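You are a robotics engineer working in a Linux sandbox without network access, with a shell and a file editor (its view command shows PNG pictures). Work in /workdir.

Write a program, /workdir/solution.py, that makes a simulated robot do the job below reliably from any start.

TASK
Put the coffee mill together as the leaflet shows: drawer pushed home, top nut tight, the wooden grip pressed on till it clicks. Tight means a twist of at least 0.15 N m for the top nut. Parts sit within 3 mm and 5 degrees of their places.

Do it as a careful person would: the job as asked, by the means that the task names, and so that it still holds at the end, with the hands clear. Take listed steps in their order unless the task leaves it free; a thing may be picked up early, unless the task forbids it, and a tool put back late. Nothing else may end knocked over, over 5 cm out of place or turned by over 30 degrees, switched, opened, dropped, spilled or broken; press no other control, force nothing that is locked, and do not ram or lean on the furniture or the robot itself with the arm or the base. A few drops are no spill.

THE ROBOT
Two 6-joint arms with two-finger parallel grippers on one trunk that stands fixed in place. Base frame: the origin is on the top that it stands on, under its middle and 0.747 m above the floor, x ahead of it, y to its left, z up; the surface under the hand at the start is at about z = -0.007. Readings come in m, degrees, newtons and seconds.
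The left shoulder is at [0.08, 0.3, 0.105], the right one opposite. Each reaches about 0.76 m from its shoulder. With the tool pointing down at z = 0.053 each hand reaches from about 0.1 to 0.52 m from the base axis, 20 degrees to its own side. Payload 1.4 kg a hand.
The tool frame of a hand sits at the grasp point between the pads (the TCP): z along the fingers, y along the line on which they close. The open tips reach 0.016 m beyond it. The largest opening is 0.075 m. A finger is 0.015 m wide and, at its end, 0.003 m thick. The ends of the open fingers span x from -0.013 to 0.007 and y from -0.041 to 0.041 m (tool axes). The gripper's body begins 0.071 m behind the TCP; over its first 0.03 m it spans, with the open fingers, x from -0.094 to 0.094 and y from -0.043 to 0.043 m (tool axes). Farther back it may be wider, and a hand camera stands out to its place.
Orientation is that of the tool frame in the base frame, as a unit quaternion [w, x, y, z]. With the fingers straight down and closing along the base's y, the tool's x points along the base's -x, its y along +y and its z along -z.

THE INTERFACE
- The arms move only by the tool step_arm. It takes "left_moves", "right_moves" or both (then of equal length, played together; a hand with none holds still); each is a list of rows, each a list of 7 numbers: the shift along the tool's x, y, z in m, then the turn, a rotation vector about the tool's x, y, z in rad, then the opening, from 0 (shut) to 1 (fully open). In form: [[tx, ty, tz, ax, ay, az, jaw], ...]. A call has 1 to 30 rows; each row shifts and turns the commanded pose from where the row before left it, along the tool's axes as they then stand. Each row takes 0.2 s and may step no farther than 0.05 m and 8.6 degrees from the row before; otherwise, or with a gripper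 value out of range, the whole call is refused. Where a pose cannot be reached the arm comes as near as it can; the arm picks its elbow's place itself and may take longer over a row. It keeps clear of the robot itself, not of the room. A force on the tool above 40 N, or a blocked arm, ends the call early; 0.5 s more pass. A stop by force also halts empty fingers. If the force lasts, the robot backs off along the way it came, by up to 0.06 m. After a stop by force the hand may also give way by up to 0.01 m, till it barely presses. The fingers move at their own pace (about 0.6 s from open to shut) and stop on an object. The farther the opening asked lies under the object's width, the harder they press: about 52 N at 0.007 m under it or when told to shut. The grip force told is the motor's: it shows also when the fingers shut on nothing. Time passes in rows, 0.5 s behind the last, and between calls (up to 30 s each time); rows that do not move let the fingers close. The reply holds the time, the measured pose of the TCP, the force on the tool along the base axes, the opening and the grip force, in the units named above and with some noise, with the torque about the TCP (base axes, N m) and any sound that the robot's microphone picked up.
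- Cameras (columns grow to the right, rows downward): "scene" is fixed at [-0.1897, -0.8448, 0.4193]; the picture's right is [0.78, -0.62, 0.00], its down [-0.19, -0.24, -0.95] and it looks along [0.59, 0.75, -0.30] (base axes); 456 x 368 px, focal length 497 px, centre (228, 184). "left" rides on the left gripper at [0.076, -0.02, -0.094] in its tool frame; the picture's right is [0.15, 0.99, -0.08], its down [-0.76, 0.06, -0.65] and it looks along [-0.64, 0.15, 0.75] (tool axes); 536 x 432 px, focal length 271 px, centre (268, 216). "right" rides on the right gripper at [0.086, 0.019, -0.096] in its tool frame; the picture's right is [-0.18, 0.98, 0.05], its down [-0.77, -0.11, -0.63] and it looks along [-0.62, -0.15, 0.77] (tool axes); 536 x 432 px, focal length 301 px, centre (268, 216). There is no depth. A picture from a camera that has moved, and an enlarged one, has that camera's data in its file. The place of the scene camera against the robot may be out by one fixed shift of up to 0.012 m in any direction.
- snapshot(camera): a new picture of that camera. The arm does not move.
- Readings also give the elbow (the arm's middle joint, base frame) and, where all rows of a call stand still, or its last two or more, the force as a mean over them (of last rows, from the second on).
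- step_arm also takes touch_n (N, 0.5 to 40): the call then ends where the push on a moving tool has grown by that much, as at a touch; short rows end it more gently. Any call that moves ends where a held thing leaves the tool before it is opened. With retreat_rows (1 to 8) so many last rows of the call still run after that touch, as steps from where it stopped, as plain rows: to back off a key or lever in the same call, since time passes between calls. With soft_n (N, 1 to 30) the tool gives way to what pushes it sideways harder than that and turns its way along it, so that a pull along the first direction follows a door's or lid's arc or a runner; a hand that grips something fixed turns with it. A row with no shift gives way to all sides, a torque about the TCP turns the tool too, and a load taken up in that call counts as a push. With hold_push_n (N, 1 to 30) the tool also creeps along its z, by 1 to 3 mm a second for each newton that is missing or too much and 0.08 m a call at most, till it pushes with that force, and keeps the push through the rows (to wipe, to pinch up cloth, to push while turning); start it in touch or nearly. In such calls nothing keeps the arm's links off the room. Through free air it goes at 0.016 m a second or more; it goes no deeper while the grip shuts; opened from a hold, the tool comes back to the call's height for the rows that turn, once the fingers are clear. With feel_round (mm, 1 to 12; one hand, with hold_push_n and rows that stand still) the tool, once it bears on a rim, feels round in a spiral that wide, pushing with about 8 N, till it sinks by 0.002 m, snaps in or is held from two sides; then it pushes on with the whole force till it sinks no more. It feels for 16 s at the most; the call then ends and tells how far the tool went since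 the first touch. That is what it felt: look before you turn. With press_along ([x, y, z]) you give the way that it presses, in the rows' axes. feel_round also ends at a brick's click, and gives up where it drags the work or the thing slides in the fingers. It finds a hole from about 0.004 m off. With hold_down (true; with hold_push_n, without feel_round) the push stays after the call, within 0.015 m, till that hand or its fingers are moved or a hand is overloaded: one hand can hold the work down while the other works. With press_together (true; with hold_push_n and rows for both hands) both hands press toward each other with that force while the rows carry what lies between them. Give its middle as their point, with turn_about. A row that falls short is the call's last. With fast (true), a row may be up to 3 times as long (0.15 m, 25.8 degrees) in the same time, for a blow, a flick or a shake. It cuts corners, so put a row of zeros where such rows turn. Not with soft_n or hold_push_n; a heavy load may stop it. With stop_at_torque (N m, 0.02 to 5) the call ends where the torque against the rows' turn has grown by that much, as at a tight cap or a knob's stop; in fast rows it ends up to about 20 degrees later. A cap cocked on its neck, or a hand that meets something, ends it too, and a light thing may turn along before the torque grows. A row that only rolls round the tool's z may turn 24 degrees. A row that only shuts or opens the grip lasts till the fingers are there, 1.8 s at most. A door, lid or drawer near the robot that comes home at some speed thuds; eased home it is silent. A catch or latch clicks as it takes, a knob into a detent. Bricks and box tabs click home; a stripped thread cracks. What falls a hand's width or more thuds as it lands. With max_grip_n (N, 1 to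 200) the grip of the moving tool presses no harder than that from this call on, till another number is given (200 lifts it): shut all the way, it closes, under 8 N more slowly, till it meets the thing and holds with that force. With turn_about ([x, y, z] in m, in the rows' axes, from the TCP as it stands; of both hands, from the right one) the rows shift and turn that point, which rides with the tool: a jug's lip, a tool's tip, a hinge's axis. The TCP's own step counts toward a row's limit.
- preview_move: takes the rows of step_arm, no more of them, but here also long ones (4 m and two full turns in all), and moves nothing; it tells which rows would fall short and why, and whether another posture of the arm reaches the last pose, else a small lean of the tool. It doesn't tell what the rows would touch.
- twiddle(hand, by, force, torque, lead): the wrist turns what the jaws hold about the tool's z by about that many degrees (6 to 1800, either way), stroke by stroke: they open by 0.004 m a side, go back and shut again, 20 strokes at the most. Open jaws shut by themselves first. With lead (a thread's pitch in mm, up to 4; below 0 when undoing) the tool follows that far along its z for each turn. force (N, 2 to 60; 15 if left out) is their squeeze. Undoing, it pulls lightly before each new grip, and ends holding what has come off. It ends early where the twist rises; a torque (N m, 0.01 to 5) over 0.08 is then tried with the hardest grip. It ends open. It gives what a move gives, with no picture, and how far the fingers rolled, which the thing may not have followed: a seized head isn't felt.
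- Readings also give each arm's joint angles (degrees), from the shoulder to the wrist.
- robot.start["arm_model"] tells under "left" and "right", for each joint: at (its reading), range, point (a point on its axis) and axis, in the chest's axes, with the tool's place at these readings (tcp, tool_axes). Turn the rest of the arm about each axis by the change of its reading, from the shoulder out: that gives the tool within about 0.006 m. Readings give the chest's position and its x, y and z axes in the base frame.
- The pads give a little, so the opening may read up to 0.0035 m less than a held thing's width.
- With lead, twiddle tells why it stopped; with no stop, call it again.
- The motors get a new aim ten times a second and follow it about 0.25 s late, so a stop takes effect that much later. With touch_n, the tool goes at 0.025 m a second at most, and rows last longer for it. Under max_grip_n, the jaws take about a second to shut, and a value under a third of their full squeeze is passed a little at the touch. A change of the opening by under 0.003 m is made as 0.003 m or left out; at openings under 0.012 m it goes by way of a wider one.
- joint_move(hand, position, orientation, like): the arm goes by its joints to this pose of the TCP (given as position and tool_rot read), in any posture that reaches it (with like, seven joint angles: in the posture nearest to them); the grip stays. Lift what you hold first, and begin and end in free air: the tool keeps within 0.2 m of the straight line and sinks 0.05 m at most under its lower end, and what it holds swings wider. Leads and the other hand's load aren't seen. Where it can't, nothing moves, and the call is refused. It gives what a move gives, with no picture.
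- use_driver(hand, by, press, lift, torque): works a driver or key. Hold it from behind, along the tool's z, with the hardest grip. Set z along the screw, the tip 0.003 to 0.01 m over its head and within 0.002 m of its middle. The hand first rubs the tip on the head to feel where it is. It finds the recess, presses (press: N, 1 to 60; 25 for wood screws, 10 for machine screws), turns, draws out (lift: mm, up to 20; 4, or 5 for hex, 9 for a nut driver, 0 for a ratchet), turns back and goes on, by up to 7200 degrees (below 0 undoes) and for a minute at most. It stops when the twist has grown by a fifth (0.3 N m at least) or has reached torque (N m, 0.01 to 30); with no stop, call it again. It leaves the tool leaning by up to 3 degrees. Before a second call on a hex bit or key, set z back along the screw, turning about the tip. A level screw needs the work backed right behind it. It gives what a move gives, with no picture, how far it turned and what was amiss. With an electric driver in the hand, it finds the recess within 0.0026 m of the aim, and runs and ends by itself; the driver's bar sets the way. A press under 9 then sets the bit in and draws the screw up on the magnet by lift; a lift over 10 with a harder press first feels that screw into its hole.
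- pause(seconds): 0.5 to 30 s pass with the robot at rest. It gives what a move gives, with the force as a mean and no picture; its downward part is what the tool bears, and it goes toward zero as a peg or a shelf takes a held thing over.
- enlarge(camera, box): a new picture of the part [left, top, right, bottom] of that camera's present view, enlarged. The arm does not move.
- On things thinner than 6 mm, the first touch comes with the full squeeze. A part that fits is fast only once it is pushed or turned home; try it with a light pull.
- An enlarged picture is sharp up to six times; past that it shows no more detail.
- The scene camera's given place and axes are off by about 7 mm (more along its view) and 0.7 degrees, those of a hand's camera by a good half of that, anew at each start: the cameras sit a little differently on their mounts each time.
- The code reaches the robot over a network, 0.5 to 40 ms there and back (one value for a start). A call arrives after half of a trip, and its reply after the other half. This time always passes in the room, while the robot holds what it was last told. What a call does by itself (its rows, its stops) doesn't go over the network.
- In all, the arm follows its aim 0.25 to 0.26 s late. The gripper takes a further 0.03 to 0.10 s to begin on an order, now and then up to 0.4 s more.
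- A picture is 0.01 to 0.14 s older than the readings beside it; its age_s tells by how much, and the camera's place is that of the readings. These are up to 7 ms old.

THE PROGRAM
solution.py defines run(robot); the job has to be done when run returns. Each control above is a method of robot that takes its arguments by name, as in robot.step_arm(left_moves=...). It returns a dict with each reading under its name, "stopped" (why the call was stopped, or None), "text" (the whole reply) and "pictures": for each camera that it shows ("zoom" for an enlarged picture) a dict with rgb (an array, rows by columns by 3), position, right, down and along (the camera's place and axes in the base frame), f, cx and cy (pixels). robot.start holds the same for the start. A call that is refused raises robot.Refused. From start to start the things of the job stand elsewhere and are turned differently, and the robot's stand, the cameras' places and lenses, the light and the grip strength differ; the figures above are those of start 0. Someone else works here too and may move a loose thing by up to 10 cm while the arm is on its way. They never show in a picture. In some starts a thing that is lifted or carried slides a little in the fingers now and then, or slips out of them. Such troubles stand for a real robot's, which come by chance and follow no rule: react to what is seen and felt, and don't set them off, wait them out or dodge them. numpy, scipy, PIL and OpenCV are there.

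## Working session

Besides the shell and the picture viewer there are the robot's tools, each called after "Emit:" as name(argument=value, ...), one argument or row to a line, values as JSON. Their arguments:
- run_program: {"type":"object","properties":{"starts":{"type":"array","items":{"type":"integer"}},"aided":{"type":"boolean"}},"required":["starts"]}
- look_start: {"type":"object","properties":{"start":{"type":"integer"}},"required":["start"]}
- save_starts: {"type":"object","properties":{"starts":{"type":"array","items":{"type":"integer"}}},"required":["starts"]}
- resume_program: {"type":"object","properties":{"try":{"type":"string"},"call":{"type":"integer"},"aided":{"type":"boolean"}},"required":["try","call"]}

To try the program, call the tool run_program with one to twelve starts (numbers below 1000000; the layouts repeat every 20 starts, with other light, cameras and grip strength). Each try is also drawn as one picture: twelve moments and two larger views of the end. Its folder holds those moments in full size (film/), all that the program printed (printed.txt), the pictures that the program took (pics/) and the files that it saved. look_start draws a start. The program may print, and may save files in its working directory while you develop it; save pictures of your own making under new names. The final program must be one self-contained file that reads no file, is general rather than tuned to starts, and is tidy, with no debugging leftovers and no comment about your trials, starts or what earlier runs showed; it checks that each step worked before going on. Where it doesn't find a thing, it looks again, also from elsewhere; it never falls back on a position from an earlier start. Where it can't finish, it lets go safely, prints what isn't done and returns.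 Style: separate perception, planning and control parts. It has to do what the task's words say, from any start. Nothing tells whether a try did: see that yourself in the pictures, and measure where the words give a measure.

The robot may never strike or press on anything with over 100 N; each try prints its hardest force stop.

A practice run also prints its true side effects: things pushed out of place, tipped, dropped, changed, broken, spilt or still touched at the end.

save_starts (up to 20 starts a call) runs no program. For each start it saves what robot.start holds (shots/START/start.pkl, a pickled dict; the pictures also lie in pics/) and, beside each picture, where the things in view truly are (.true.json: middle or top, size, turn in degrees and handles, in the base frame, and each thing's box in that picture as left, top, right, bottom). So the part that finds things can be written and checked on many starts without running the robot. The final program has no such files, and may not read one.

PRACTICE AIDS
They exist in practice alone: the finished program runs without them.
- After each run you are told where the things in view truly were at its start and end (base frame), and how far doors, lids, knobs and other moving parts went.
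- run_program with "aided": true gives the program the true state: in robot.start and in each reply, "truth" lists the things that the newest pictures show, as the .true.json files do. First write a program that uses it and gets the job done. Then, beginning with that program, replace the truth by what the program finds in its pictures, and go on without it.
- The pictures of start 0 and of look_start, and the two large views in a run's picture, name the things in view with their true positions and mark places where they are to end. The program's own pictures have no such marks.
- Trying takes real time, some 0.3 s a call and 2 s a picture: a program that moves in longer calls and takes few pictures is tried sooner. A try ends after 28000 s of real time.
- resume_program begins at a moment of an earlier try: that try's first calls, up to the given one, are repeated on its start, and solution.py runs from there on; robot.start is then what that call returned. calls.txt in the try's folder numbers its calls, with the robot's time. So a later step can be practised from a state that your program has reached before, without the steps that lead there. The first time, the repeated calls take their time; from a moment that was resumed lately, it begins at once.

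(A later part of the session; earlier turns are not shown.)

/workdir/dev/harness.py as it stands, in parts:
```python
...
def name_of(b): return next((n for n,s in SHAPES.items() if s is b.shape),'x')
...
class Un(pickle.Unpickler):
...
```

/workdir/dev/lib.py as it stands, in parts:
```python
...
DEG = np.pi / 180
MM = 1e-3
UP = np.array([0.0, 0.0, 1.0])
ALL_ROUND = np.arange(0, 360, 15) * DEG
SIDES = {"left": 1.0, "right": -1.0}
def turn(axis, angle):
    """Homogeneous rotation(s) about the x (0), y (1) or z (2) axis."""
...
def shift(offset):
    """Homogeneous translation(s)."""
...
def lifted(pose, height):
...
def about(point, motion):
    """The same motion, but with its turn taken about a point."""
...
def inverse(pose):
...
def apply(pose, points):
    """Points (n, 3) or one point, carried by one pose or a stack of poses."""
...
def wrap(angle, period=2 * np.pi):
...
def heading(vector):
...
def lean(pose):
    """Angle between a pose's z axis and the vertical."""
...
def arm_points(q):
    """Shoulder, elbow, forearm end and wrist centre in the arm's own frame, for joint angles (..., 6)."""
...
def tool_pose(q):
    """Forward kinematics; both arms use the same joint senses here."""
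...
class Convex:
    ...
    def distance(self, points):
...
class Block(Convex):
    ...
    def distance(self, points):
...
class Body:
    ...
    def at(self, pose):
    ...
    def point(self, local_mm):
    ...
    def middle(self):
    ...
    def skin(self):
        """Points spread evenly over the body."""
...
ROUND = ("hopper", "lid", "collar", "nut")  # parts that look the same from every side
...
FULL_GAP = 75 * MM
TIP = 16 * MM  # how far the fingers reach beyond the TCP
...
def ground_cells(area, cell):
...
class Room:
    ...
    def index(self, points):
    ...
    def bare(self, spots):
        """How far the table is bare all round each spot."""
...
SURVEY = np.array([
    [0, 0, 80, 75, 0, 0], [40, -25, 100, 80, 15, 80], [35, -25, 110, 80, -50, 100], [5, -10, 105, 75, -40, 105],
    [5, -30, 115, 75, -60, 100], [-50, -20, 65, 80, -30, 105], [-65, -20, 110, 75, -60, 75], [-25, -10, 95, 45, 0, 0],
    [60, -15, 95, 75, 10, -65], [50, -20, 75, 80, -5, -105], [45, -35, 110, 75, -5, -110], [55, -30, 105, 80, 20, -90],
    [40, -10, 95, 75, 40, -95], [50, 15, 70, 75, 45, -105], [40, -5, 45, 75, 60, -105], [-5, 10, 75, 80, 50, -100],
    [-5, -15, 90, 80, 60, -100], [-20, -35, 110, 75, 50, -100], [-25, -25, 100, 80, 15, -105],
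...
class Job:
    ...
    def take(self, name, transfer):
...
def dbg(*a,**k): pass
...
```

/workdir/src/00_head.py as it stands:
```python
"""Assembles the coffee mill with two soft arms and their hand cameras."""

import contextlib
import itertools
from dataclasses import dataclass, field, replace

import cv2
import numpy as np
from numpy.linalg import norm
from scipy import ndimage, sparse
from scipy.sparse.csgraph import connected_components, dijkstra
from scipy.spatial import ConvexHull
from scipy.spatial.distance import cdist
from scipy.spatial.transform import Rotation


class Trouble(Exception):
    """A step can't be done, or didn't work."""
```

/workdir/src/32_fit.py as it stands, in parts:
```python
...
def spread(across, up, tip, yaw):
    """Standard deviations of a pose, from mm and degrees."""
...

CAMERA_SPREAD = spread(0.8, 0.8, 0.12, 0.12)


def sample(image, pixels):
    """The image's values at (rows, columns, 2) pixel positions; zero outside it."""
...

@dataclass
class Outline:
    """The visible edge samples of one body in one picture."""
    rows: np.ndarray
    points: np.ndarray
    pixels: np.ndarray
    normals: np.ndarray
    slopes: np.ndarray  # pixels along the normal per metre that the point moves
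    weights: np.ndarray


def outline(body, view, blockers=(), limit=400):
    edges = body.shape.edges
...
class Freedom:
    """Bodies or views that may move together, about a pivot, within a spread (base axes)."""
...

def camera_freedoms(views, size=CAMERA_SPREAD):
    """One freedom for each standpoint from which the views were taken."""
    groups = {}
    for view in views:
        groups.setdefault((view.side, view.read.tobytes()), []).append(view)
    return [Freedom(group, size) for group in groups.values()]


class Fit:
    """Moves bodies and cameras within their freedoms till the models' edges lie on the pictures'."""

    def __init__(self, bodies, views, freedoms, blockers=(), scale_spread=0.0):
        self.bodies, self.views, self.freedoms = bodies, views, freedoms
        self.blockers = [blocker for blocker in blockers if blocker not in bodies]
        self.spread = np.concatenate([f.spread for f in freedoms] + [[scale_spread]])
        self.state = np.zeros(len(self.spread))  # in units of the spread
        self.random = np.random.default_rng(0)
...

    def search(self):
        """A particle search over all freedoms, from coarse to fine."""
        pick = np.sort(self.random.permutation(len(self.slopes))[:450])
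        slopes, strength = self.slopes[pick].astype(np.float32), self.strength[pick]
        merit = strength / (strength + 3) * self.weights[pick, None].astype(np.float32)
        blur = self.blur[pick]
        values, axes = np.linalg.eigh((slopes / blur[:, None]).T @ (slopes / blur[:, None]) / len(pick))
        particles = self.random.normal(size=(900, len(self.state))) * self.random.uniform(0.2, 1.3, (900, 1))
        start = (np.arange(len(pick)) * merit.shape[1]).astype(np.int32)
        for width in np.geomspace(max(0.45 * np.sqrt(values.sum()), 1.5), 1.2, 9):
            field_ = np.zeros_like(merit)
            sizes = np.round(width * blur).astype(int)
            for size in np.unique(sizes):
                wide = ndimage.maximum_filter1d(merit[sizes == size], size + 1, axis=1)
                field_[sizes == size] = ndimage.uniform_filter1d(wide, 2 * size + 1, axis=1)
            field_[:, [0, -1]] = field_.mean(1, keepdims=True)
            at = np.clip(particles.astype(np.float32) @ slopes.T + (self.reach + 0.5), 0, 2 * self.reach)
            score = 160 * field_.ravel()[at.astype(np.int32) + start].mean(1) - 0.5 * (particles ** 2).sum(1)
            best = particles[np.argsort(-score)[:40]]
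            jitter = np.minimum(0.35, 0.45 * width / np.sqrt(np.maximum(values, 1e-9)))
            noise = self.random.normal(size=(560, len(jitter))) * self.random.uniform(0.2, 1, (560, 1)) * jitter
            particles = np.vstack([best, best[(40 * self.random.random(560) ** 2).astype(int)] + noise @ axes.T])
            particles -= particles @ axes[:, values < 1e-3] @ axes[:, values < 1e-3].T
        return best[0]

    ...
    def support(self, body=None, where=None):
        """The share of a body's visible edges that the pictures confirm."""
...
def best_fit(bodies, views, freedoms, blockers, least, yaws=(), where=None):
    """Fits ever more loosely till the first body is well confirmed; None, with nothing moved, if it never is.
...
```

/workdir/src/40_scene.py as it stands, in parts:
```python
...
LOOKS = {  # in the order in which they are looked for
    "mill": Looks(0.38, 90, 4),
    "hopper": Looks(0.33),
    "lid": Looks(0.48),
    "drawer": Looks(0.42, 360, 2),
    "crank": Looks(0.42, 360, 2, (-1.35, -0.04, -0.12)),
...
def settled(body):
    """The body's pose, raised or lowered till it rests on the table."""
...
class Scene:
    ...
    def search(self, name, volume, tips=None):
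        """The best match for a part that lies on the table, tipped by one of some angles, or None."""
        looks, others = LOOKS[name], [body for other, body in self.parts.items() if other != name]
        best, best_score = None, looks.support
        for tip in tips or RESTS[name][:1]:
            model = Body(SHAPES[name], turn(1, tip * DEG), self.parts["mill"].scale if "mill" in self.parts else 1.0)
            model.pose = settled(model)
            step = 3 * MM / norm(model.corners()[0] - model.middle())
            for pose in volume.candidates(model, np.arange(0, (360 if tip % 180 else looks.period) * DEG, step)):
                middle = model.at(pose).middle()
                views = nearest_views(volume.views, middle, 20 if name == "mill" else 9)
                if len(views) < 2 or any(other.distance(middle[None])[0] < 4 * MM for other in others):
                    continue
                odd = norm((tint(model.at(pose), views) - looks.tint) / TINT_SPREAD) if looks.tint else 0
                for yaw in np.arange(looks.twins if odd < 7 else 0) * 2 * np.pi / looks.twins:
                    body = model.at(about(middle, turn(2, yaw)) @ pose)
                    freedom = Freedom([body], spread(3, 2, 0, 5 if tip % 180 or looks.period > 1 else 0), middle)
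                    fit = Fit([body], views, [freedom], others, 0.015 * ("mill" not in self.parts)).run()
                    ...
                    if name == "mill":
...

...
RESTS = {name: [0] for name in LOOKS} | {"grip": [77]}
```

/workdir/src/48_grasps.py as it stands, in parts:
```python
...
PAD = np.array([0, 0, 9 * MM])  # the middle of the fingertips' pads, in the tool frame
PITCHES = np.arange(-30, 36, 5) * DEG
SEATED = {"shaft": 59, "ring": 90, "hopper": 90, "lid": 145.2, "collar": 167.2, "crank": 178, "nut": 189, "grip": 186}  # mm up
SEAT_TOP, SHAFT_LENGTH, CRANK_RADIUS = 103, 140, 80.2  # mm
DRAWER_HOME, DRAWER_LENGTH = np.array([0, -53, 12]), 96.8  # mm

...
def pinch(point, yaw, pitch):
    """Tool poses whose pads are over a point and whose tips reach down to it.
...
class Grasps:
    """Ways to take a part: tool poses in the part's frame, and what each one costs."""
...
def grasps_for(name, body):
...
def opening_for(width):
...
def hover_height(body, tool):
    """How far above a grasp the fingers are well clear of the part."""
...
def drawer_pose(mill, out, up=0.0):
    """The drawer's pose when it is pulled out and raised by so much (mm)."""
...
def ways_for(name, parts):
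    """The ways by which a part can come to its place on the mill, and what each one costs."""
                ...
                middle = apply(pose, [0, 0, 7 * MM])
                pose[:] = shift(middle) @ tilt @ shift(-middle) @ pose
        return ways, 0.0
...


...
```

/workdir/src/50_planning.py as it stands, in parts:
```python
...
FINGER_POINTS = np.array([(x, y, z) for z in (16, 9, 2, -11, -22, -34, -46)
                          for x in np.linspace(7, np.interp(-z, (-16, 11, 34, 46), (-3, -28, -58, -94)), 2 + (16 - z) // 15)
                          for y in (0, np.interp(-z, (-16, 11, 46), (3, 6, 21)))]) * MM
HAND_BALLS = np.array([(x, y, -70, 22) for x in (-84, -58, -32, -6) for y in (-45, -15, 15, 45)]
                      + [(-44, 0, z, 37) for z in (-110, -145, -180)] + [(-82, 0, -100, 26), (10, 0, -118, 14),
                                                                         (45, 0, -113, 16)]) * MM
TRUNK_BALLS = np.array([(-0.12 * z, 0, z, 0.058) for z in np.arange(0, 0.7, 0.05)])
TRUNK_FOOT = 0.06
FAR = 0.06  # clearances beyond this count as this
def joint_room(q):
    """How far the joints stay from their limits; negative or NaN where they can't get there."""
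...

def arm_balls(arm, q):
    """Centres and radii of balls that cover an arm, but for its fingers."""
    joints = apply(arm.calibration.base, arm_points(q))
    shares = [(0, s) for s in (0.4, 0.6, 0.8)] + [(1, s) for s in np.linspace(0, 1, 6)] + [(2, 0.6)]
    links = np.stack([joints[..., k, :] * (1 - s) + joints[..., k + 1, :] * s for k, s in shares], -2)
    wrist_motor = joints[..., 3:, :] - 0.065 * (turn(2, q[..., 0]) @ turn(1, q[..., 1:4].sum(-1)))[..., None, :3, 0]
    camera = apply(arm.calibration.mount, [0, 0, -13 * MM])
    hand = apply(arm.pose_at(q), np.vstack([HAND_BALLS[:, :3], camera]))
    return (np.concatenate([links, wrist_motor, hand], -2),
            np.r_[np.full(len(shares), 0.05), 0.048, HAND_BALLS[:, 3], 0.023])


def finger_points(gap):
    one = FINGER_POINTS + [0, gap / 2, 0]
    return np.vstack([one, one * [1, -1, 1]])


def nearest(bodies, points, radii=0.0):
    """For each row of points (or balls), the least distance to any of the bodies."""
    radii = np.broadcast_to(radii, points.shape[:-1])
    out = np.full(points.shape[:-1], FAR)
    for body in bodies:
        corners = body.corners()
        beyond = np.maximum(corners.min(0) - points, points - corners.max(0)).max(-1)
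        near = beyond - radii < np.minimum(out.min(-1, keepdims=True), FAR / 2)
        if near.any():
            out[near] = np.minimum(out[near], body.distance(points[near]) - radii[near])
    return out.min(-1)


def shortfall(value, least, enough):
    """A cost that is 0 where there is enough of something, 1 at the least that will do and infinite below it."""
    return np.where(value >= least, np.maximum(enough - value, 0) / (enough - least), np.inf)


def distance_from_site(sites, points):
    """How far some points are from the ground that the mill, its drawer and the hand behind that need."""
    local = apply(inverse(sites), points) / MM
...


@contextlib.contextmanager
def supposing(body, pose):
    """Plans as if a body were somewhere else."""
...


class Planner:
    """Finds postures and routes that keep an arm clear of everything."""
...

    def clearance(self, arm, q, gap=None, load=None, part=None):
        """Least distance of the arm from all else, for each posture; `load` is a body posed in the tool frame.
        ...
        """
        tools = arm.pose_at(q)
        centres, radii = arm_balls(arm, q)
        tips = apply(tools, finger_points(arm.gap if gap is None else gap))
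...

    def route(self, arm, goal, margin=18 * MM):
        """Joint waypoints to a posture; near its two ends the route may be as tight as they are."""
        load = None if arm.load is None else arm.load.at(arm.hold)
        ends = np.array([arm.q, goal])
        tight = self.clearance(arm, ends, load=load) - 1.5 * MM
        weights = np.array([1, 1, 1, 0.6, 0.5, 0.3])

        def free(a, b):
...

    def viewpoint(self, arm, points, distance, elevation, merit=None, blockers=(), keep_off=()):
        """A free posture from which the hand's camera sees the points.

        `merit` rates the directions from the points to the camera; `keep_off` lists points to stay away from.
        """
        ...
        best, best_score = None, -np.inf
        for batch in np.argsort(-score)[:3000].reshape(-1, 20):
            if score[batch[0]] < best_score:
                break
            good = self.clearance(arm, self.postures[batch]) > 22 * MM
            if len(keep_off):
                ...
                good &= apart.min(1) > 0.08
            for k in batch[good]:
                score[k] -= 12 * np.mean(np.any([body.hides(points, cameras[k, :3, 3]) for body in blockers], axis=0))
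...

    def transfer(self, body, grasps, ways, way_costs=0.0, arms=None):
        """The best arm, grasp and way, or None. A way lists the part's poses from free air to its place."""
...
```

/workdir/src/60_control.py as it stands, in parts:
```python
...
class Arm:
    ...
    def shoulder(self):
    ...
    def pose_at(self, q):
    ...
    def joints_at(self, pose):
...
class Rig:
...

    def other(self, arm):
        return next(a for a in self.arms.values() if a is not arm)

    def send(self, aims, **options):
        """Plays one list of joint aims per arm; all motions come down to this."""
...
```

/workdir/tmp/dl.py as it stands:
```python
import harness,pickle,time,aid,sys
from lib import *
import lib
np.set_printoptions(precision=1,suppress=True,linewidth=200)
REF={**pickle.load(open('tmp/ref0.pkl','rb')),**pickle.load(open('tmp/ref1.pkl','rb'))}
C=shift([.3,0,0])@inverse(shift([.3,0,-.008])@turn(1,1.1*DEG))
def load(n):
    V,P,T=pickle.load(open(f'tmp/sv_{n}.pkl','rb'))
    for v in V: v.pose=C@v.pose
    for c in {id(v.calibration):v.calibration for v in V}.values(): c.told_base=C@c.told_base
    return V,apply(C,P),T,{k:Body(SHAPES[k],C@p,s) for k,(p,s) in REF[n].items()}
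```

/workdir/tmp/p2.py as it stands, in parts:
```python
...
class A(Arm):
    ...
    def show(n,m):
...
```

```bash
cd /workdir && cat > src/42_tracking.py <<'E'
# ---------------------------------------------------------------------------
# Perception: close looks
#
# The first view is that of the working hand. Its camera stays fixed in a fit,
# so that all poses come out as that arm sees them.
# ---------------------------------------------------------------------------

def lugs(x, y, z):
    return (np.abs(x) > 21) & (np.abs(y) < 4)


def flats(x, y, z):
    return (z > 118.6) & (z < 129.8)


def yaw_spread(name, degrees):
    return 0 if name in ROUND else degrees


def refit_standing(scene, name, views, hands):
    """Refines the pose of a part on the table, with all that goes with it; tells whether it is there."""
    body, group = scene.parts[name], scene.group(name)
    yaw = 4 if lean(body.pose) > 20 * DEG else yaw_spread(name, 3)
    freedoms = [Freedom(group, spread(2.5, 0.6, 0, yaw), body.middle()), *camera_freedoms(views[1:])]
    bodies, scan = [body], {}
    if name == "shaft" and len(group) > 1:
        bodies = group
        freedoms.append(Freedom([body], spread(0.5, 0.5, 1.2, 0)))
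    if name == "ring":
        scan = {"yaws": np.arange(-90, 90, 15) * DEG, "where": lugs}
    return best_fit(bodies, views, freedoms, [*scene.parts.values(), *hands], LOOKS[name].support, **scan) is not None


def stack_freedoms(scene, pivot, along=()):
    """How the stack may be off as a whole, and how its shaft may lean and turn."""
    freedoms = [Freedom([*scene.stack, *along], spread(1.5, 1, 0, 0.7), pivot)]
    if scene.spindle():
        held_upright = scene.parts["hopper"] in scene.stack
        freedoms.append(Freedom(scene.spindle(), spread(0.3, 0.2, 0.3 if held_upright else 1.5, 2.5 * held_upright)))
    return freedoms


def refit_held(scene, name, pad, views, hands, targets=()):
    """Refines how a part sits in the hand, and where the things that it goes onto are; tells whether all show."""
    held = scene.parts[name]
    freedoms = [Freedom([held], spread(1.2, 1.2, 2, yaw_spread(name, 2)), pad), *camera_freedoms(views[1:])]
    if targets:
        freedoms += stack_freedoms(scene, pad)
    fit = best_fit([held, *targets], views, freedoms, [*scene.stack, *hands], LOOKS[name].support - 0.05)
    return fit is not None and all(fit.support(target) > 0.25 for target in targets[:1])


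def refit_mounted(scene, name, views, hands, yaws=(), where=None):
    """Refines the pose of a part on the mill against the parts under it; tells whether it is there."""
    body = scene.parts[name]
    under = [other for other in scene.stack if other is not body]
    freedoms = [Freedom([body], spread(1, 1.5, 2, yaw_spread(name, 4))), *camera_freedoms(views[1:]),
                Freedom([*under, body], spread(1.5, 1, 0, 0.7))]
    return best_fit([body, *under], views, freedoms, hands, LOOKS[name].support - 0.08, yaws, where) is not None
E
python3 - <<'E'
p='/workdir/src/32_fit.py'; s=open(p).read()
a=s.index('def camera_freedoms'); b=s.index('class Fit')
s=s[:a]+'''def camera_freedoms(views):
    return [Freedom([view], spread(1.2, 1.2, 0.2, 0.2)) for view in views]


'''+s[b:]
s=s.replace('''CAMERA_SPREAD = spread(0.8, 0.8, 0.12, 0.12)


''','')
open(p,'w').write(s)
p='/workdir/src/40_scene.py'; s=open(p).read()
s=s.replace('''    def search(self''','''    def name_of(self, body):
        return next(name for name, part in self.parts.items() if part is body)

    def group(self, name):
        """A part, and those that go wherever it goes."""
        if name == "mill" and self.stack:
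            return self.stack
        if name in ("holder", "shaft") and "shaft" in self.parts:
            holder, shaft = self.parts["holder"], self.parts["shaft"]
            if holder.distance(shaft.point([(0, 0, 5)]))[0] < -8 * MM:
                return [holder, shaft] if name == "holder" else [shaft, holder]
        return [self.parts[name]] if name in self.parts else []

    def spindle(self):
        """The parts on the mill that turn with its shaft."""
        return [self.parts[name] for name in ("shaft", "collar", "crank", "nut", "grip") if self.parts[name] in self.stack]

    def put(self, name, pose):
        motion = pose @ inverse(self.parts[name].pose)
        for body in self.group(name):
            body.pose = motion @ body.pose

    def search(self''')
s=s.replace("[body for other, body in self.parts.items() if other != name]","[body for body in self.parts.values() if body not in self.group(name)]")
open(p,'w').write(s)

p='/workdir/src/48_grasps.py'; s=open(p).read()
s=s.replace('''SEATED = {"shaft": 59, "ring": 90, "hopper": 90, "lid": 145.2, "collar": 167.2, "crank": 178, "nut": 189, "grip": 186}  # mm up
''','''SEATED = {  # how high (mm) each part rests once it is put on; the nut and the grip have farther to go from there
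    "shaft": 59, "ring": 89.8, "hopper": 89.6, "lid": 145, "collar": 167, "crank": 178, "nut": 195.4, "grip": 186.7}
WEIGHTS = {"mill": 6.0, "drawer": 0.5, "shaft": 1.0, "ring": 1.0, "hopper": 1.5, "lid": 1.0, "crank": 0.6}  # N
''')
s=s.replace("pose[:] = shift(middle) @ tilt @ shift(-middle) @ pose","pose[:] = about(middle, tilt) @ pose")
s=s.replace('''@dataclass
class Transfer''','''def pushers():
    """Tool poses, in the drawer's frame, in which nearly shut fingertips touch its knob."""
    yaw, pitch = (a.ravel() for a in np.meshgrid(np.array([-20, 0, 20]) * DEG, np.array([35, 45, 55]) * DEG))
    tools = (shift(np.array([0, -17.4, 10]) * MM) @ turn(2, yaw - np.pi / 2) @ turn(1, pitch) @ turn(0, np.pi)
             @ shift([3 * MM, 0, -TIP]))
    return Grasps(tools, (np.abs(yaw) + np.abs(pitch - 45 * DEG)) / (15 * DEG), 6 * MM)


def nut_tools(nut, yaws, pitch):
    return pinch(nut.point((0, 0, 5)), np.asarray(yaws), np.full(np.shape(yaws), pitch))


def post_tools(mill, azimuth):
    """Shut fingers that point at the shaft: first outside the crank's circle, then in its way."""
    points = [mill.point((0, 0, 172)) + apply(turn(2, azimuth), [radius * mill.scale, 0, 0]) for radius in (0.11, POST_RADIUS)]
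    return pinch(np.array(points), azimuth - 5 * DEG, 75 * DEG)


def clamp_tools(crank):
    """Level ways in for open fingers that come to lie over the grip and under the crank's end."""
    yaw, roll = (a.ravel() for a in np.meshgrid(ALL_ROUND, [np.pi / 2, -np.pi / 2]))
    tools = shift(crank.point((CRANK_RADIUS, 0, 21.7))) @ turn(2, yaw) @ turn(1, np.pi / 2) @ turn(2, roll)
    return tools[:, None] @ shift(-PAD - np.outer([40 * MM, 0], UP))


@dataclass
class Transfer''')
s=s.replace('''DRAWER_HOME, DRAWER''','''POST_RADIUS = 66 * MM  # how near to the shaft the fingers come that keep the crank from turning
STROKE = np.linspace(52, -52, 14) * DEG  # the hand's turn on the nut
DRAWER_HOME, DRAWER''',1)
s+='''

@dataclass
class NutWork:
    """Which arm turns the nut, from where, and how the other one holds the crank back."""
    arm: object
    yaw: float
    pitch: float
    post: np.ndarray
    azimuth: float
    cost: float
'''
open(p,'w').write(s)

p='/workdir/src/50_planning.py'; s=open(p).read()
a=s.index('def arm_balls'); b=s.index('def finger_points')
s=s[:a]+'''def arm_balls(arm, q):
    """Balls (centre and radius) that cover an arm, but for its fingers."""
    joints = apply(arm.calibration.base, arm_points(q))
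    shares = [(0, s) for s in (0.4, 0.6, 0.8)] + [(1, s) for s in np.linspace(0, 1, 6)] + [(2, 0.6)]
    links = np.stack([joints[..., k, :] * (1 - s) + joints[..., k + 1, :] * s for k, s in shares], -2)
    wrist_motor = joints[..., 3:, :] - 0.065 * (turn(2, q[..., 0]) @ turn(1, q[..., 1:4].sum(-1)))[..., None, :3, 0]
    camera = apply(arm.calibration.mount, [0, 0, -13 * MM])
    hand = apply(arm.pose_at(q), np.vstack([HAND_BALLS[:, :3], camera]))
    return as_balls(np.concatenate([links, wrist_motor, hand], -2),
                    np.r_[np.full(len(shares), 0.05), 0.048, HAND_BALLS[:, 3], 0.023])


def as_balls(points, radii=0.0):
    return np.concatenate([points, np.broadcast_to(radii, points.shape[:-1])[..., None]], -1)


def finger_balls(arm, q, gap):
    one = FINGER_POINTS + [0, gap / 2, 0]
    return as_balls(apply(arm.pose_at(q), np.vstack([one, one * [1, -1, 1]])))


def cover(arm, q, gap):
    """Balls that cover a whole arm."""
    return np.concatenate([arm_balls(arm, q), finger_balls(arm, q, gap)[..., ::3, :] + [0, 0, 0, 3 * MM]], -2)


def apart(balls, others):
    """For each row of balls, the least distance to any of the other balls."""
    others = np.reshape(others, (-1, 4))
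    gaps = (cdist(balls[..., :3].reshape(-1, 3), others[:, :3]) - others[:, 3]).min(1)
    return (gaps.reshape(balls.shape[:-1]) - balls[..., 3]).min(-1)


def nearest(bodies, balls):
    """For each row of balls, the least distance to any of the bodies."""
    points, radii = balls[..., :3], balls[..., 3]
'''+s[s.index('    out = np.full(points.shape[:-1], FAR)'):]
s=s.replace('''def distance_from_site''','''def posture_cost(q):
    """What it costs for joints to be near their limits, or for the arm to reach far; worst of the first axis."""
    reach = norm(tool_pose(q)[..., :2, 3], axis=-1).max(0)
    return 1.8 * shortfall(joint_room(q).min(0), 4 * DEG, 16 * DEG) + np.fmax(reach - 0.42, 0) / 0.08


def cheapest(options):
    return min(options, key=lambda option: option.cost, default=None)


def distance_from_site''')
a=s.index('        tools = arm.pose_at(q)\n        centres'); b=s.index('    def route(')
s=s[:a]+'''        solid, tips = arm_balls(arm, q), finger_balls(arm, q, arm.gap if gap is None else gap)
        bodies = [body for body in self.scene.parts.values() if body not in (arm.load, part)]
        slack = 0 if part is None else 3 * MM
        out = np.minimum(nearest(bodies + [part] * (load is None and slack > 0), solid), nearest(bodies, tips) + slack)
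        if load is not None:
            carried = as_balls(apply(arm.pose_at(q), load.skin()))
            passed = [body for body in bodies if not slack or body not in self.scene.stack]
            out = np.minimum(out, nearest(passed, carried))
            tips = np.concatenate([tips, carried], -2)
        balls = np.concatenate([solid, tips], -2)
        room = self.scene.room.distance(balls[..., :3])
        above_table = balls[..., 2] + 3 * slack * (balls[..., 3] == 0)
        other = self.other(arm)
        robot = [TRUNK_BALLS, *([(*a.shoulder[:2], z, radius) for z in (0.03, 0.11)]
                                for a, radius in ((arm, 0.065), (other, 0.11)))]
        if part is None:
            robot.append(cover(other, other.q, other.gap))
        moving = np.concatenate([solid[:, 3:], tips[:, ::3]], -2)
        folded = norm(moving[:, 8:, None, :3] - solid[:, None, :3, :3], axis=-1) - moving[:, 8:, 3:] - solid[0, 0, 3]
        return np.min([out, (np.minimum(room, above_table) - balls[..., 3]).min(1), apart(moving, np.vstack(robot)),
                       folded.min((1, 2))], axis=0)

'''+s[b:]
s=s.replace('''    def clearance(self''','''    def other(self, arm):
        return next(other for other in self.arms if other is not arm)

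    def clearance(self''')
s=s.replace('''        ends = np.array([arm.q, goal])
''','''        ends = np.array([arm.q, goal])
        if not joint_room(goal) > 0:
            raise Trouble(f"a pose is out of the {arm.side} arm's reach")
''')
s=s.replace("merit=None, blockers=(), keep_off=()):","merit=None, blockers=(), keep_off=None, floor=0.06):").replace("`keep_off` lists points to stay away from.","the arm stays away from the balls `keep_off`\n        and above the height `floor`.")
a=s.index('            good = self.clearance(arm, self.postures[batch])'); b=s.index('            for k in batch[good]')
s=s[:a]+'''            balls = cover(arm, self.postures[batch], arm.opening)
            good = (balls[..., 2] - balls[..., 3])[:, 3:].min(1) > floor
            if keep_off is not None:
                good &= apart(balls, keep_off) > 0.04
            if good.any():
                good &= self.clearance(arm, self.postures[batch]) > 22 * MM
'''+s[b:]
s=s.replace("np.argsort(-score)[:3000]","np.argsort(-score)[:6000]")
a=s.index('    def transfer(')
s=s[:a]+'''    def reach(self, paths, gap, part, costs=0.0):
        """Of some tool paths to a part, the best one as a transfer without a grasp, or None."""
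        found = []
        for arm in self.arms:
            q = arm.joints_at(paths.swapaxes(0, 1))
            total = costs + posture_cost(q)
            live = np.isfinite(total)
            if live.any():
                space = np.min([self.clearance(arm, some[live], gap, part=part) for some in q], axis=0)
                total[live] += 2 * shortfall(space, 4 * MM, 14 * MM)
            if np.isfinite(total.min()):
                found.append(Transfer(arm, np.eye(4), gap, paths[total.argmin()], total.min()))
        return cheapest(found)

    def transfer(self, body, grasps, ways, way_costs=0.0):
        """The best arm, grasp and way, or None. A way lists the part's poses from free air to its place."""
        found = []
        for arm in [arm for arm in self.arms if arm.load is body] or self.arms:
            if arm.load is body:
                grasps = Grasps(inverse(arm.hold)[None], np.zeros(1), grasps.width)
            takes = body.pose @ grasps.tools
            takes = arm.joints_at(np.stack([takes, lifted(takes, hover_height(body, takes))]))
            puts = arm.joints_at(ways.swapaxes(0, 1)[:, :, None] @ grasps.tools)
            costs = grasps.costs + np.reshape(way_costs, (-1, 1)) + posture_cost(puts)
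            if arm.load is not body:
                costs += 0.7 * posture_cost(takes)
                live = np.isfinite(costs).any(0)
                if live.any():
                    space = [self.clearance(arm, q[live], opening_for(grasps.width), part=body) for q in takes]
                    costs[:, live] += 2.5 * shortfall(np.min(space, axis=0), 1.5 * MM, 8 * MM)
            order = np.argsort(costs, axis=None)[:min(200, np.isfinite(costs).sum())]
            for way, grasp in zip(*np.unravel_index(order, costs.shape)):
                load = body.at(inverse(grasps.tools[grasp]))
                if self.clearance(arm, puts[:, way, grasp], grasps.width + 8 * MM, load, body).min() > 3 * MM:
                    found.append(Transfer(arm, grasps.tools[grasp], grasps.width, ways[way], costs[way, grasp]))
                    break
        return cheapest(found)

    def fitting(self, name):
        """The transfer that brings a part to its place on the mill, or None."""
        body = self.scene.parts[name]
        return self.transfer(body, grasps_for(name, body), *ways_for(name, self.scene.parts))

    def push(self):
        """The fingertips' way behind the drawer's knob, from well clear of it to just beyond home."""
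        options, parts = pushers(), self.scene.parts
        paths = drawer_pose(parts["mill"], [58, 42, -6], [8, 0, 0]) @ options.tools[:, None]
        return self.reach(paths, options.width, parts["drawer"], options.costs)

    def clamp(self):
        return self.reach(clamp_tools(self.scene.parts["crank"]), FULL_GAP, self.scene.parts["grip"])

    def nut_work(self):
        """How to turn the nut and hold the crank back, so that the crank's end stays where it is easy to reach."""
        mill, crank, nut = (self.scene.parts[name] for name in ("mill", "crank", "nut"))
        found = []
        for arm, side, pitch in itertools.product(self.arms, np.array([0, -15, 15]) * DEG, np.array([30, 36]) * DEG):
            helper, yaw = self.other(arm), heading(arm.shoulder - nut.middle()) + side
            q = arm.joints_at(nut_tools(nut, yaw + STROKE, pitch))
            cost = posture_cost(q) + (abs(side) + 3 * pitch - 90 * DEG) / (60 * DEG)
            if not np.isfinite(cost) or self.clearance(arm, q, opening_for(24 * MM), part=nut).min() < 5 * MM:
                continue
            swept = cover(arm, q, opening_for(24 * MM))
            for azimuth in heading(helper.shoulder - nut.middle()) + np.arange(-45, 46, 10) * DEG:
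                post = post_tools(mill, azimuth)
                post_q = helper.joints_at(post)
                total = cost + posture_cost(post_q) + shortfall(abs(wrap(azimuth - heading(crank.pose[:3, 0]))), 17 * DEG, 25 * DEG)
                if np.isfinite(total):
                    total += (2 * shortfall(apart(cover(helper, post_q, 0), swept).min(), 8 * MM, 30 * MM)
                              + shortfall(self.clearance(helper, post_q, 0, part=crank).min(), 6 * MM, 20 * MM))
                if np.isfinite(total):
                    found.append(NutWork(arm, yaw, pitch, post, azimuth, total))
        return cheapest(found)

    def site(self, fixed):
        """Where the mill should stand, and the names of the parts in the way there; `fixed` ones have to stay."""
        parts, mill = self.scene.parts, self.scene.parts["mill"]
        grid = np.meshgrid(np.arange(0.24, 0.42, 0.015), np.arange(-0.12, 0.13, 0.015), 0, ALL_ROUND)
        sites = np.concatenate([[mill.pose], (shift(np.stack(grid[:3], -1)) @ turn(2, grid[3])).reshape(-1, 4, 4)])
        reach = np.max([norm(sites[:, :2, 3] - arm.shoulder[:2], axis=1) for arm in self.arms], axis=0)
        costs = np.maximum(reach - 0.39, 0) / 0.025 + norm(sites[:, :2, 3] - mill.pose[:2, 3], axis=1) / 0.3
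        costs[1:] += 1.2 + np.abs(wrap(heading(sites[1:, :3, 0]) - heading(mill.pose[:3, 0]))) / np.pi
        tools = (drawer_pose(mill.at(sites[:, None]), [112, 0])
                 @ pinch(np.array([0, 10, 18]) * MM, -np.pi / 2, 45 * DEG))
        room = np.fmax(*(joint_room(arm.joints_at(tools)).min(1) for arm in self.arms))
        costs += shortfall(room, 10 * DEG, 30 * DEG)
        extent = np.concatenate([apply(sites, mill.shape.skin), apply(tools[:, 0], [(0, 0, 0), (0.1, 0, -0.11)])], 1)
        trunk = norm(extent[..., :2], axis=-1) - TRUNK_FOOT
        costs += shortfall(np.minimum(self.scene.room.distance(extent), trunk).min(1), 18 * MM, 50 * MM)
        in_way = {}
        for name, body in parts.items():
            if body not in self.scene.stack:
                space = distance_from_site(sites, body.skin())
                if name in fixed:
                    costs += shortfall(space, 14 * MM, 50 * MM)
                else:
                    in_way[name] = space < 16 * MM
                    costs += np.where(in_way[name], 1.2, 0.6 * shortfall(space, 15 * MM, 40 * MM))
        best = costs.argmin()
        if not np.isfinite(costs[best]):
            raise Trouble("no place where the mill could be worked on")
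        dbg("site", sites[best, :3, 3] / MM, heading(sites[best, :3, 0]) / DEG, "cost", costs[best], costs[0])  #DBG
        return sites[best], [name for name, flags in in_way.items() if flags[best]]

    def mill_move(self, site):
        """The transfer that brings the mill to its site, turned as nearly right as one grasp allows."""
        mill = self.scene.parts["mill"]
        ways = lifted((site @ turn(2, ALL_ROUND))[:, None], np.array([25 * MM, 0]))
        return self.transfer(mill, grasps_for("mill", mill), ways, 2 * np.abs(wrap(ALL_ROUND)) + 2 * (ALL_ROUND > 0))

    def aside(self, name, site):
        """The transfer that sets a part down clear of the mill's site, where it is easy to take."""
        body, mill = self.scene.parts[name], self.scene.parts["mill"]
        resting = body.at(turn(1, RESTS[name][0] * DEG))
        resting.pose = shift(-resting.middle() * [1, 1, 0]) @ settled(resting)
        radius = norm(resting.skin()[:, :2], axis=1).max()
        spots = ground_cells(np.array([[0.14, -0.44], [0.5, 0.45]]), 0.02).reshape(-1, 3)
        others = np.vstack([other.skin() for other in self.scene.parts.values() if other is not body])
        space = np.min([cdist(spots[:, :2], others[:, :2]).min(1), distance_from_site(shift(-spots) @ site, [[0, 0, 0]]),
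                        self.scene.room.bare(spots)], axis=0) - radius
        reach = np.min([norm(spots[:, :2] - arm.shoulder[:2], axis=1) for arm in self.arms], axis=0)
        costs = (2 * shortfall(space, 12 * MM, 60 * MM) + ((reach - 0.3) / 0.09) ** 2
                 + norm(spots[:, :2] - body.middle()[:2], axis=1) / 0.3)
        found = []
        for _ in range(10):
            k = costs.argmin()
            if costs[k] >= min([move.cost - 1 for move in found], default=np.inf):
                break
            poses = shift(spots[k]) @ turn(2, ALL_ROUND[::2]) @ resting.pose
            follow_up = []
            for pose in poses[:1] if name in ROUND else poses:
                with supposing(mill, "pose", site), supposing(body, "pose", pose), supposing(self, "arms", self.empty_handed()):
                    follow_up.append(getattr(self.fitting(name), "cost", 8))
            ways = lifted(poses[:, None], np.array([30 * MM, 0]))
            move = self.transfer(body, grasps_for(name, body), ways, costs[k] + np.array(follow_up))
            found += [move] if move else []
            costs[norm(spots - spots[k], axis=1) < 0.07] = np.inf
        return cheapest(found)

    def empty_handed(self):
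        arms = [copy.copy(arm) for arm in self.arms]
        for arm in arms:
            arm.load = None
        return arms
'''
a=s.index('def supposing'); b=s.index('class Planner')
s=s[:a]+'''def supposing(thing, attribute, value):
    """Plans as if something were otherwise."""
    real = getattr(thing, attribute)
    setattr(thing, attribute, value)
    try:
        yield
    finally:
        setattr(thing, attribute, real)


'''+s[b:]
open(p,'w').write(s)
p='/workdir/src/00_head.py'; s=open(p).read()
s=s.replace("import itertools","import copy\nimport itertools")
open(p,'w').write(s)
E
python3 build.py
cat > tmp/p3.py <<'E'
from dl import *
import os
VERB=int(os.environ.get('V',0))
class A(Arm):
    def __init__(s,side,cal):
        s.side=side; s.calibration=cal; s.play=np.zeros(6); s.gap=s.opening=0; s.load=None; s._q=SURVEY[-1]*[SIDES[side],1,1,1,SIDES[side],SIDES[side]]
    q=property(lambda s:s._q)
def scene(n):
    S=harness.Un(open(f'tmp/sc_{n}.pkl','rb')).load(); V=load(n)[0]
    arms=[A(v.side,v.calibration) for v in V[:2]]; return S,arms,Planner(S,arms)
def play(S,arms,pl):
    out=[]; parts=S.parts
    def do(n,m,tag=''):
        if m is None: out.append('%s%s:NONE!!'%(tag,n)); return
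        T=m.stations[-1]@m.grasp
        out.append('%s%s:%s%.1f'%(tag,n[:3],m.arm.side[0].upper(),m.cost))
        if VERB: print('  ',n,m.arm.side,'cost %.1f'%m.cost,m.stations[-1][:3,3]/MM,'yaw %.0f'%(heading(m.stations[-1][:3,0])/DEG),'pitch %.0f'%(np.arcsin(-T[2,0])/DEG),(m.arm.joints_at(parts[n].pose@m.grasp)/DEG).round(),(m.arm.joints_at(T)/DEG).round())
        parts[n].pose=m.stations[-1]
    fixed={'holder','shaft'}
    for _ in range(9):
        site,way=pl.site(fixed)
        if way:
            m=pl.aside(way[0],site); do(way[0],m,'>')
            if m is None: fixed.add(way[0])
        elif not np.allclose(site,parts['mill'].pose):
            m=pl.mill_move(site); do('mill',m,'>')
            if m is None: break
        else: break
    out.append('@%.0f,%.0f,%.0f'%(*parts['mill'].pose[:2,3]*100,heading(parts['mill'].pose[:3,0])/DEG))
    for n in 'drawer shaft ring hopper lid collar crank nut grip'.split():
        m=pl.fitting(n)
        if (m is None or m.cost>4.5) and n!='shaft':
            r=pl.aside(n,parts['mill'].pose)
            if m is None or r and r.cost<m.cost: do(n,r,'>'); m=pl.fitting(n)
        do(n,m)
        if m is None: parts[n].pose=ways_for(n,parts)[0][0,-1]
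        S.stack.append(parts[n])
        x={'drawer':pl.push,'nut':pl.nut_work,'grip':pl.clamp}.get(n)
        if x:
            w=x(); out.append('(NONE!!)' if w is None else '(%s%.1f)'%(w.arm.side[0],w.cost))
            if n=='nut' and w: parts['crank'].pose=shift(parts['crank'].pose[:3,3])@turn(2,w.azimuth+10*DEG); out[-1]+='%.0f'%(w.azimuth/DEG)
    return ' '.join(out)
if __name__=='__main__':
  for n in map(int,sys.argv[1:]):
    t=time.time()
    try: print(n,play(*scene(n)),'%.0fs'%(time.time()-t),flush=True)
    except Trouble as e: print(n,e)
E
./par tmp/p3.py
```

```text
0 >rin:R1.2 >mil:R0.5 @26,-3,-120 >dra:L10.2 drawer:NONE!! (l3.0) sha:R0.0 rin:R2.0 hop:L0.0 lid:L0.3 col:R0.3 cra:R0.7 nut:R0.3 (r0.9)96 gri:R0.0 (l0.7) 13s
1 >gri:R2.1 >mil:R0.5 @26,-2,-75 >dra:L9.9 drawer:NONE!! (NONE!!) sha:R0.0 rin:R2.1 hop:L0.0 lid:L0.4 col:R2.1 cra:R0.5 nut:R0.3 (r0.7)97 gri:R0.0 (l1.1) 13s
2 >mil:R0.5 @24,-4,-120 >dra:L9.2 drawer:NONE!! (NONE!!) sha:R0.0 rin:R3.2 hop:L0.0 lid:L0.3 col:L0.3 cra:R0.3 nut:R0.2 (r0.6)93 >gri:R1.2 gri:R0.0 (l0.6) 16s
3 >col:L1.7 >mil:L0.8 @26,3,-60 >dra:L9.3 drawer:NONE!! (r2.9) sha:R0.0 rin:R1.7 hop:L0.0 lid:R0.3 col:L0.3 cra:R0.4 nut:R0.3 (l0.9)-86 gri:R0.3 (r0.3) 11s
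4 >mil:R0.6 @26,-4,-75 >drawer:NONE!! drawer:NONE!! (NONE!!) sha:R0.0 rin:R2.3 hop:L0.1 lid:L0.7 col:R0.3 cra:R0.3 nut:R0.3 (r0.9)95 gri:R1.5 (r0.6) 20s
5 >mil:R0.6 @26,-3,-120 >dra:L9.9 drawer:NONE!! (NONE!!) sha:R0.2 rin:R1.9 hop:L0.0 lid:L0.3 col:R0.2 cra:R0.3 nut:R0.2 (r0.6)96 gri:L2.4 (l0.8) 9s
6 >dra:R4.8 >mil:R0.7 @26,2,180 dra:L1.3 (l1.3) sha:R0.0 rin:R2.2 hop:L0.0 lid:L0.3 col:R0.3 cra:R0.3 nut:R0.3 (r0.8)99 gri:R3.6 (r1.6) 3s
7 >mil:R0.7 @24,0,-120 >dra:L9.6 drawer:NONE!! (NONE!!) sha:R0.2 rin:L1.5 hop:L0.0 lid:L0.5 col:R1.3 cra:R0.4 nut:L0.3 (r0.6)96 gri:L3.6 (l2.3) 20s
8 >drawer:NONE!! >lid:R2.6 >mil:R0.3 @26,-9,-60 >drawer:NONE!! drawer:NONE!! (r3.1) sha:R0.0 rin:R1.6 hop:R0.0 lid:R0.3 col:R0.2 cra:R0.3 nut:R0.3 (r0.9)81 gri:R1.0 (l0.0) 6s
9 >lid:R2.7 >mil:L0.5 @26,3,-60 >dra:L10.8 drawer:NONE!! (r2.8) sha:R0.0 rin:R2.1 hop:L0.1 lid:R0.3 col:R0.3 cra:R0.5 nut:R0.3 (l1.0)-86 gri:R1.6 (r0.2) 11s
10 >mil:L0.5 @24,2,-60 >dra:L9.3 drawer:NONE!! (r3.2) sha:R0.0 rin:R1.5 hop:L0.0 lid:R0.5 col:R0.3 cra:R0.3 nut:R0.3 (l0.7)-86 gri:R1.0 (r0.7) 18s
11 >mil:R2.2 @29,2,-60 dra:L3.2 (r1.4) sha:R0.1 rin:R1.9 hop:L0.0 lid:L0.3 col:R0.3 cra:R1.3 nut:R0.3 (l0.9)-81 gri:R2.5 (r0.0) 2s
12 >col:R2.3 >mil:R0.7 @29,-2,-165 >dra:L3.3 dra:L0.2 (l1.3) sha:R0.0 rin:R2.2 hop:L0.1 lid:L0.3 col:L0.3 cra:R0.3 nut:R0.3 (r1.0)101 gri:R1.9 (r0.1) 4s
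13 >dra:R11.0 >mil:R0.9 @27,3,-60 >dra:R2.7 dra:R0.0 (r3.1) sha:R0.0 rin:R1.7 hop:L0.0 lid:L0.3 col:R0.3 cra:R0.4 nut:R0.3 (l0.8)-88 gri:R1.0 (r0.1) 12s
14 >nut:R1.6 >mil:R0.6 @26,-2,-120 >dra:L10.0 drawer:NONE!! (l3.2) sha:R0.0 rin:L3.6 hop:L1.1 lid:L0.3 col:R0.2 cra:R0.3 nut:R0.3 (r0.7)97 gri:R0.2 (l1.2) 15s
15 >col:L1.6 >mil:R0.3 @29,-3,-120 >dra:R4.7 dra:R0.9 (l1.2) sha:R0.0 rin:R3.9 hop:L0.1 lid:L0.3 col:L0.3 >crank:NONE!! crank:NONE!! nut:R0.3 (r1.0)89 gri:R1.0 (r0.3) 8s
16 >rin:R1.9 >mil:L0.5 @26,0,-60 dra:L1.3 (r2.9) sha:L0.1 rin:R1.9 hop:L0.0 lid:L0.3 col:R0.3 cra:R0.3 nut:L0.5 (l0.8)-88 >grip:NONE!! grip:NONE!! (r0.5) 7s
17 >dra:R10.8 >rin:R1.6 >mil:L0.5 @26,3,-60 >dra:R9.2 drawer:NONE!! (r2.9) sha:R0.0 rin:R1.9 hop:L0.0 lid:L0.3 col:R0.3 cra:R0.8 nut:R0.3 (l1.0)-87 gri:R0.4 (r0.1) 20s
18 >mil:L0.7 @27,2,-60 >dra:L2.8 dra:R0.8 (r1.4) sha:R0.0 rin:R2.8 hop:L0.3 lid:L0.3 col:R0.7 cra:R0.3 nut:R0.3 (r0.7)101 gri:R1.5 (r1.1) 4s
19 >dra:R10.7 >mil:L2.2 @24,4,-60 >dra:R10.1 drawer:NONE!! (NONE!!) sha:R0.0 rin:R1.7 hop:L0.0 lid:L0.3 col:R3.3 cra:R1.5 nut:R0.4 (l1.1)-93 gri:R0.3 (r0.5) 16s
```

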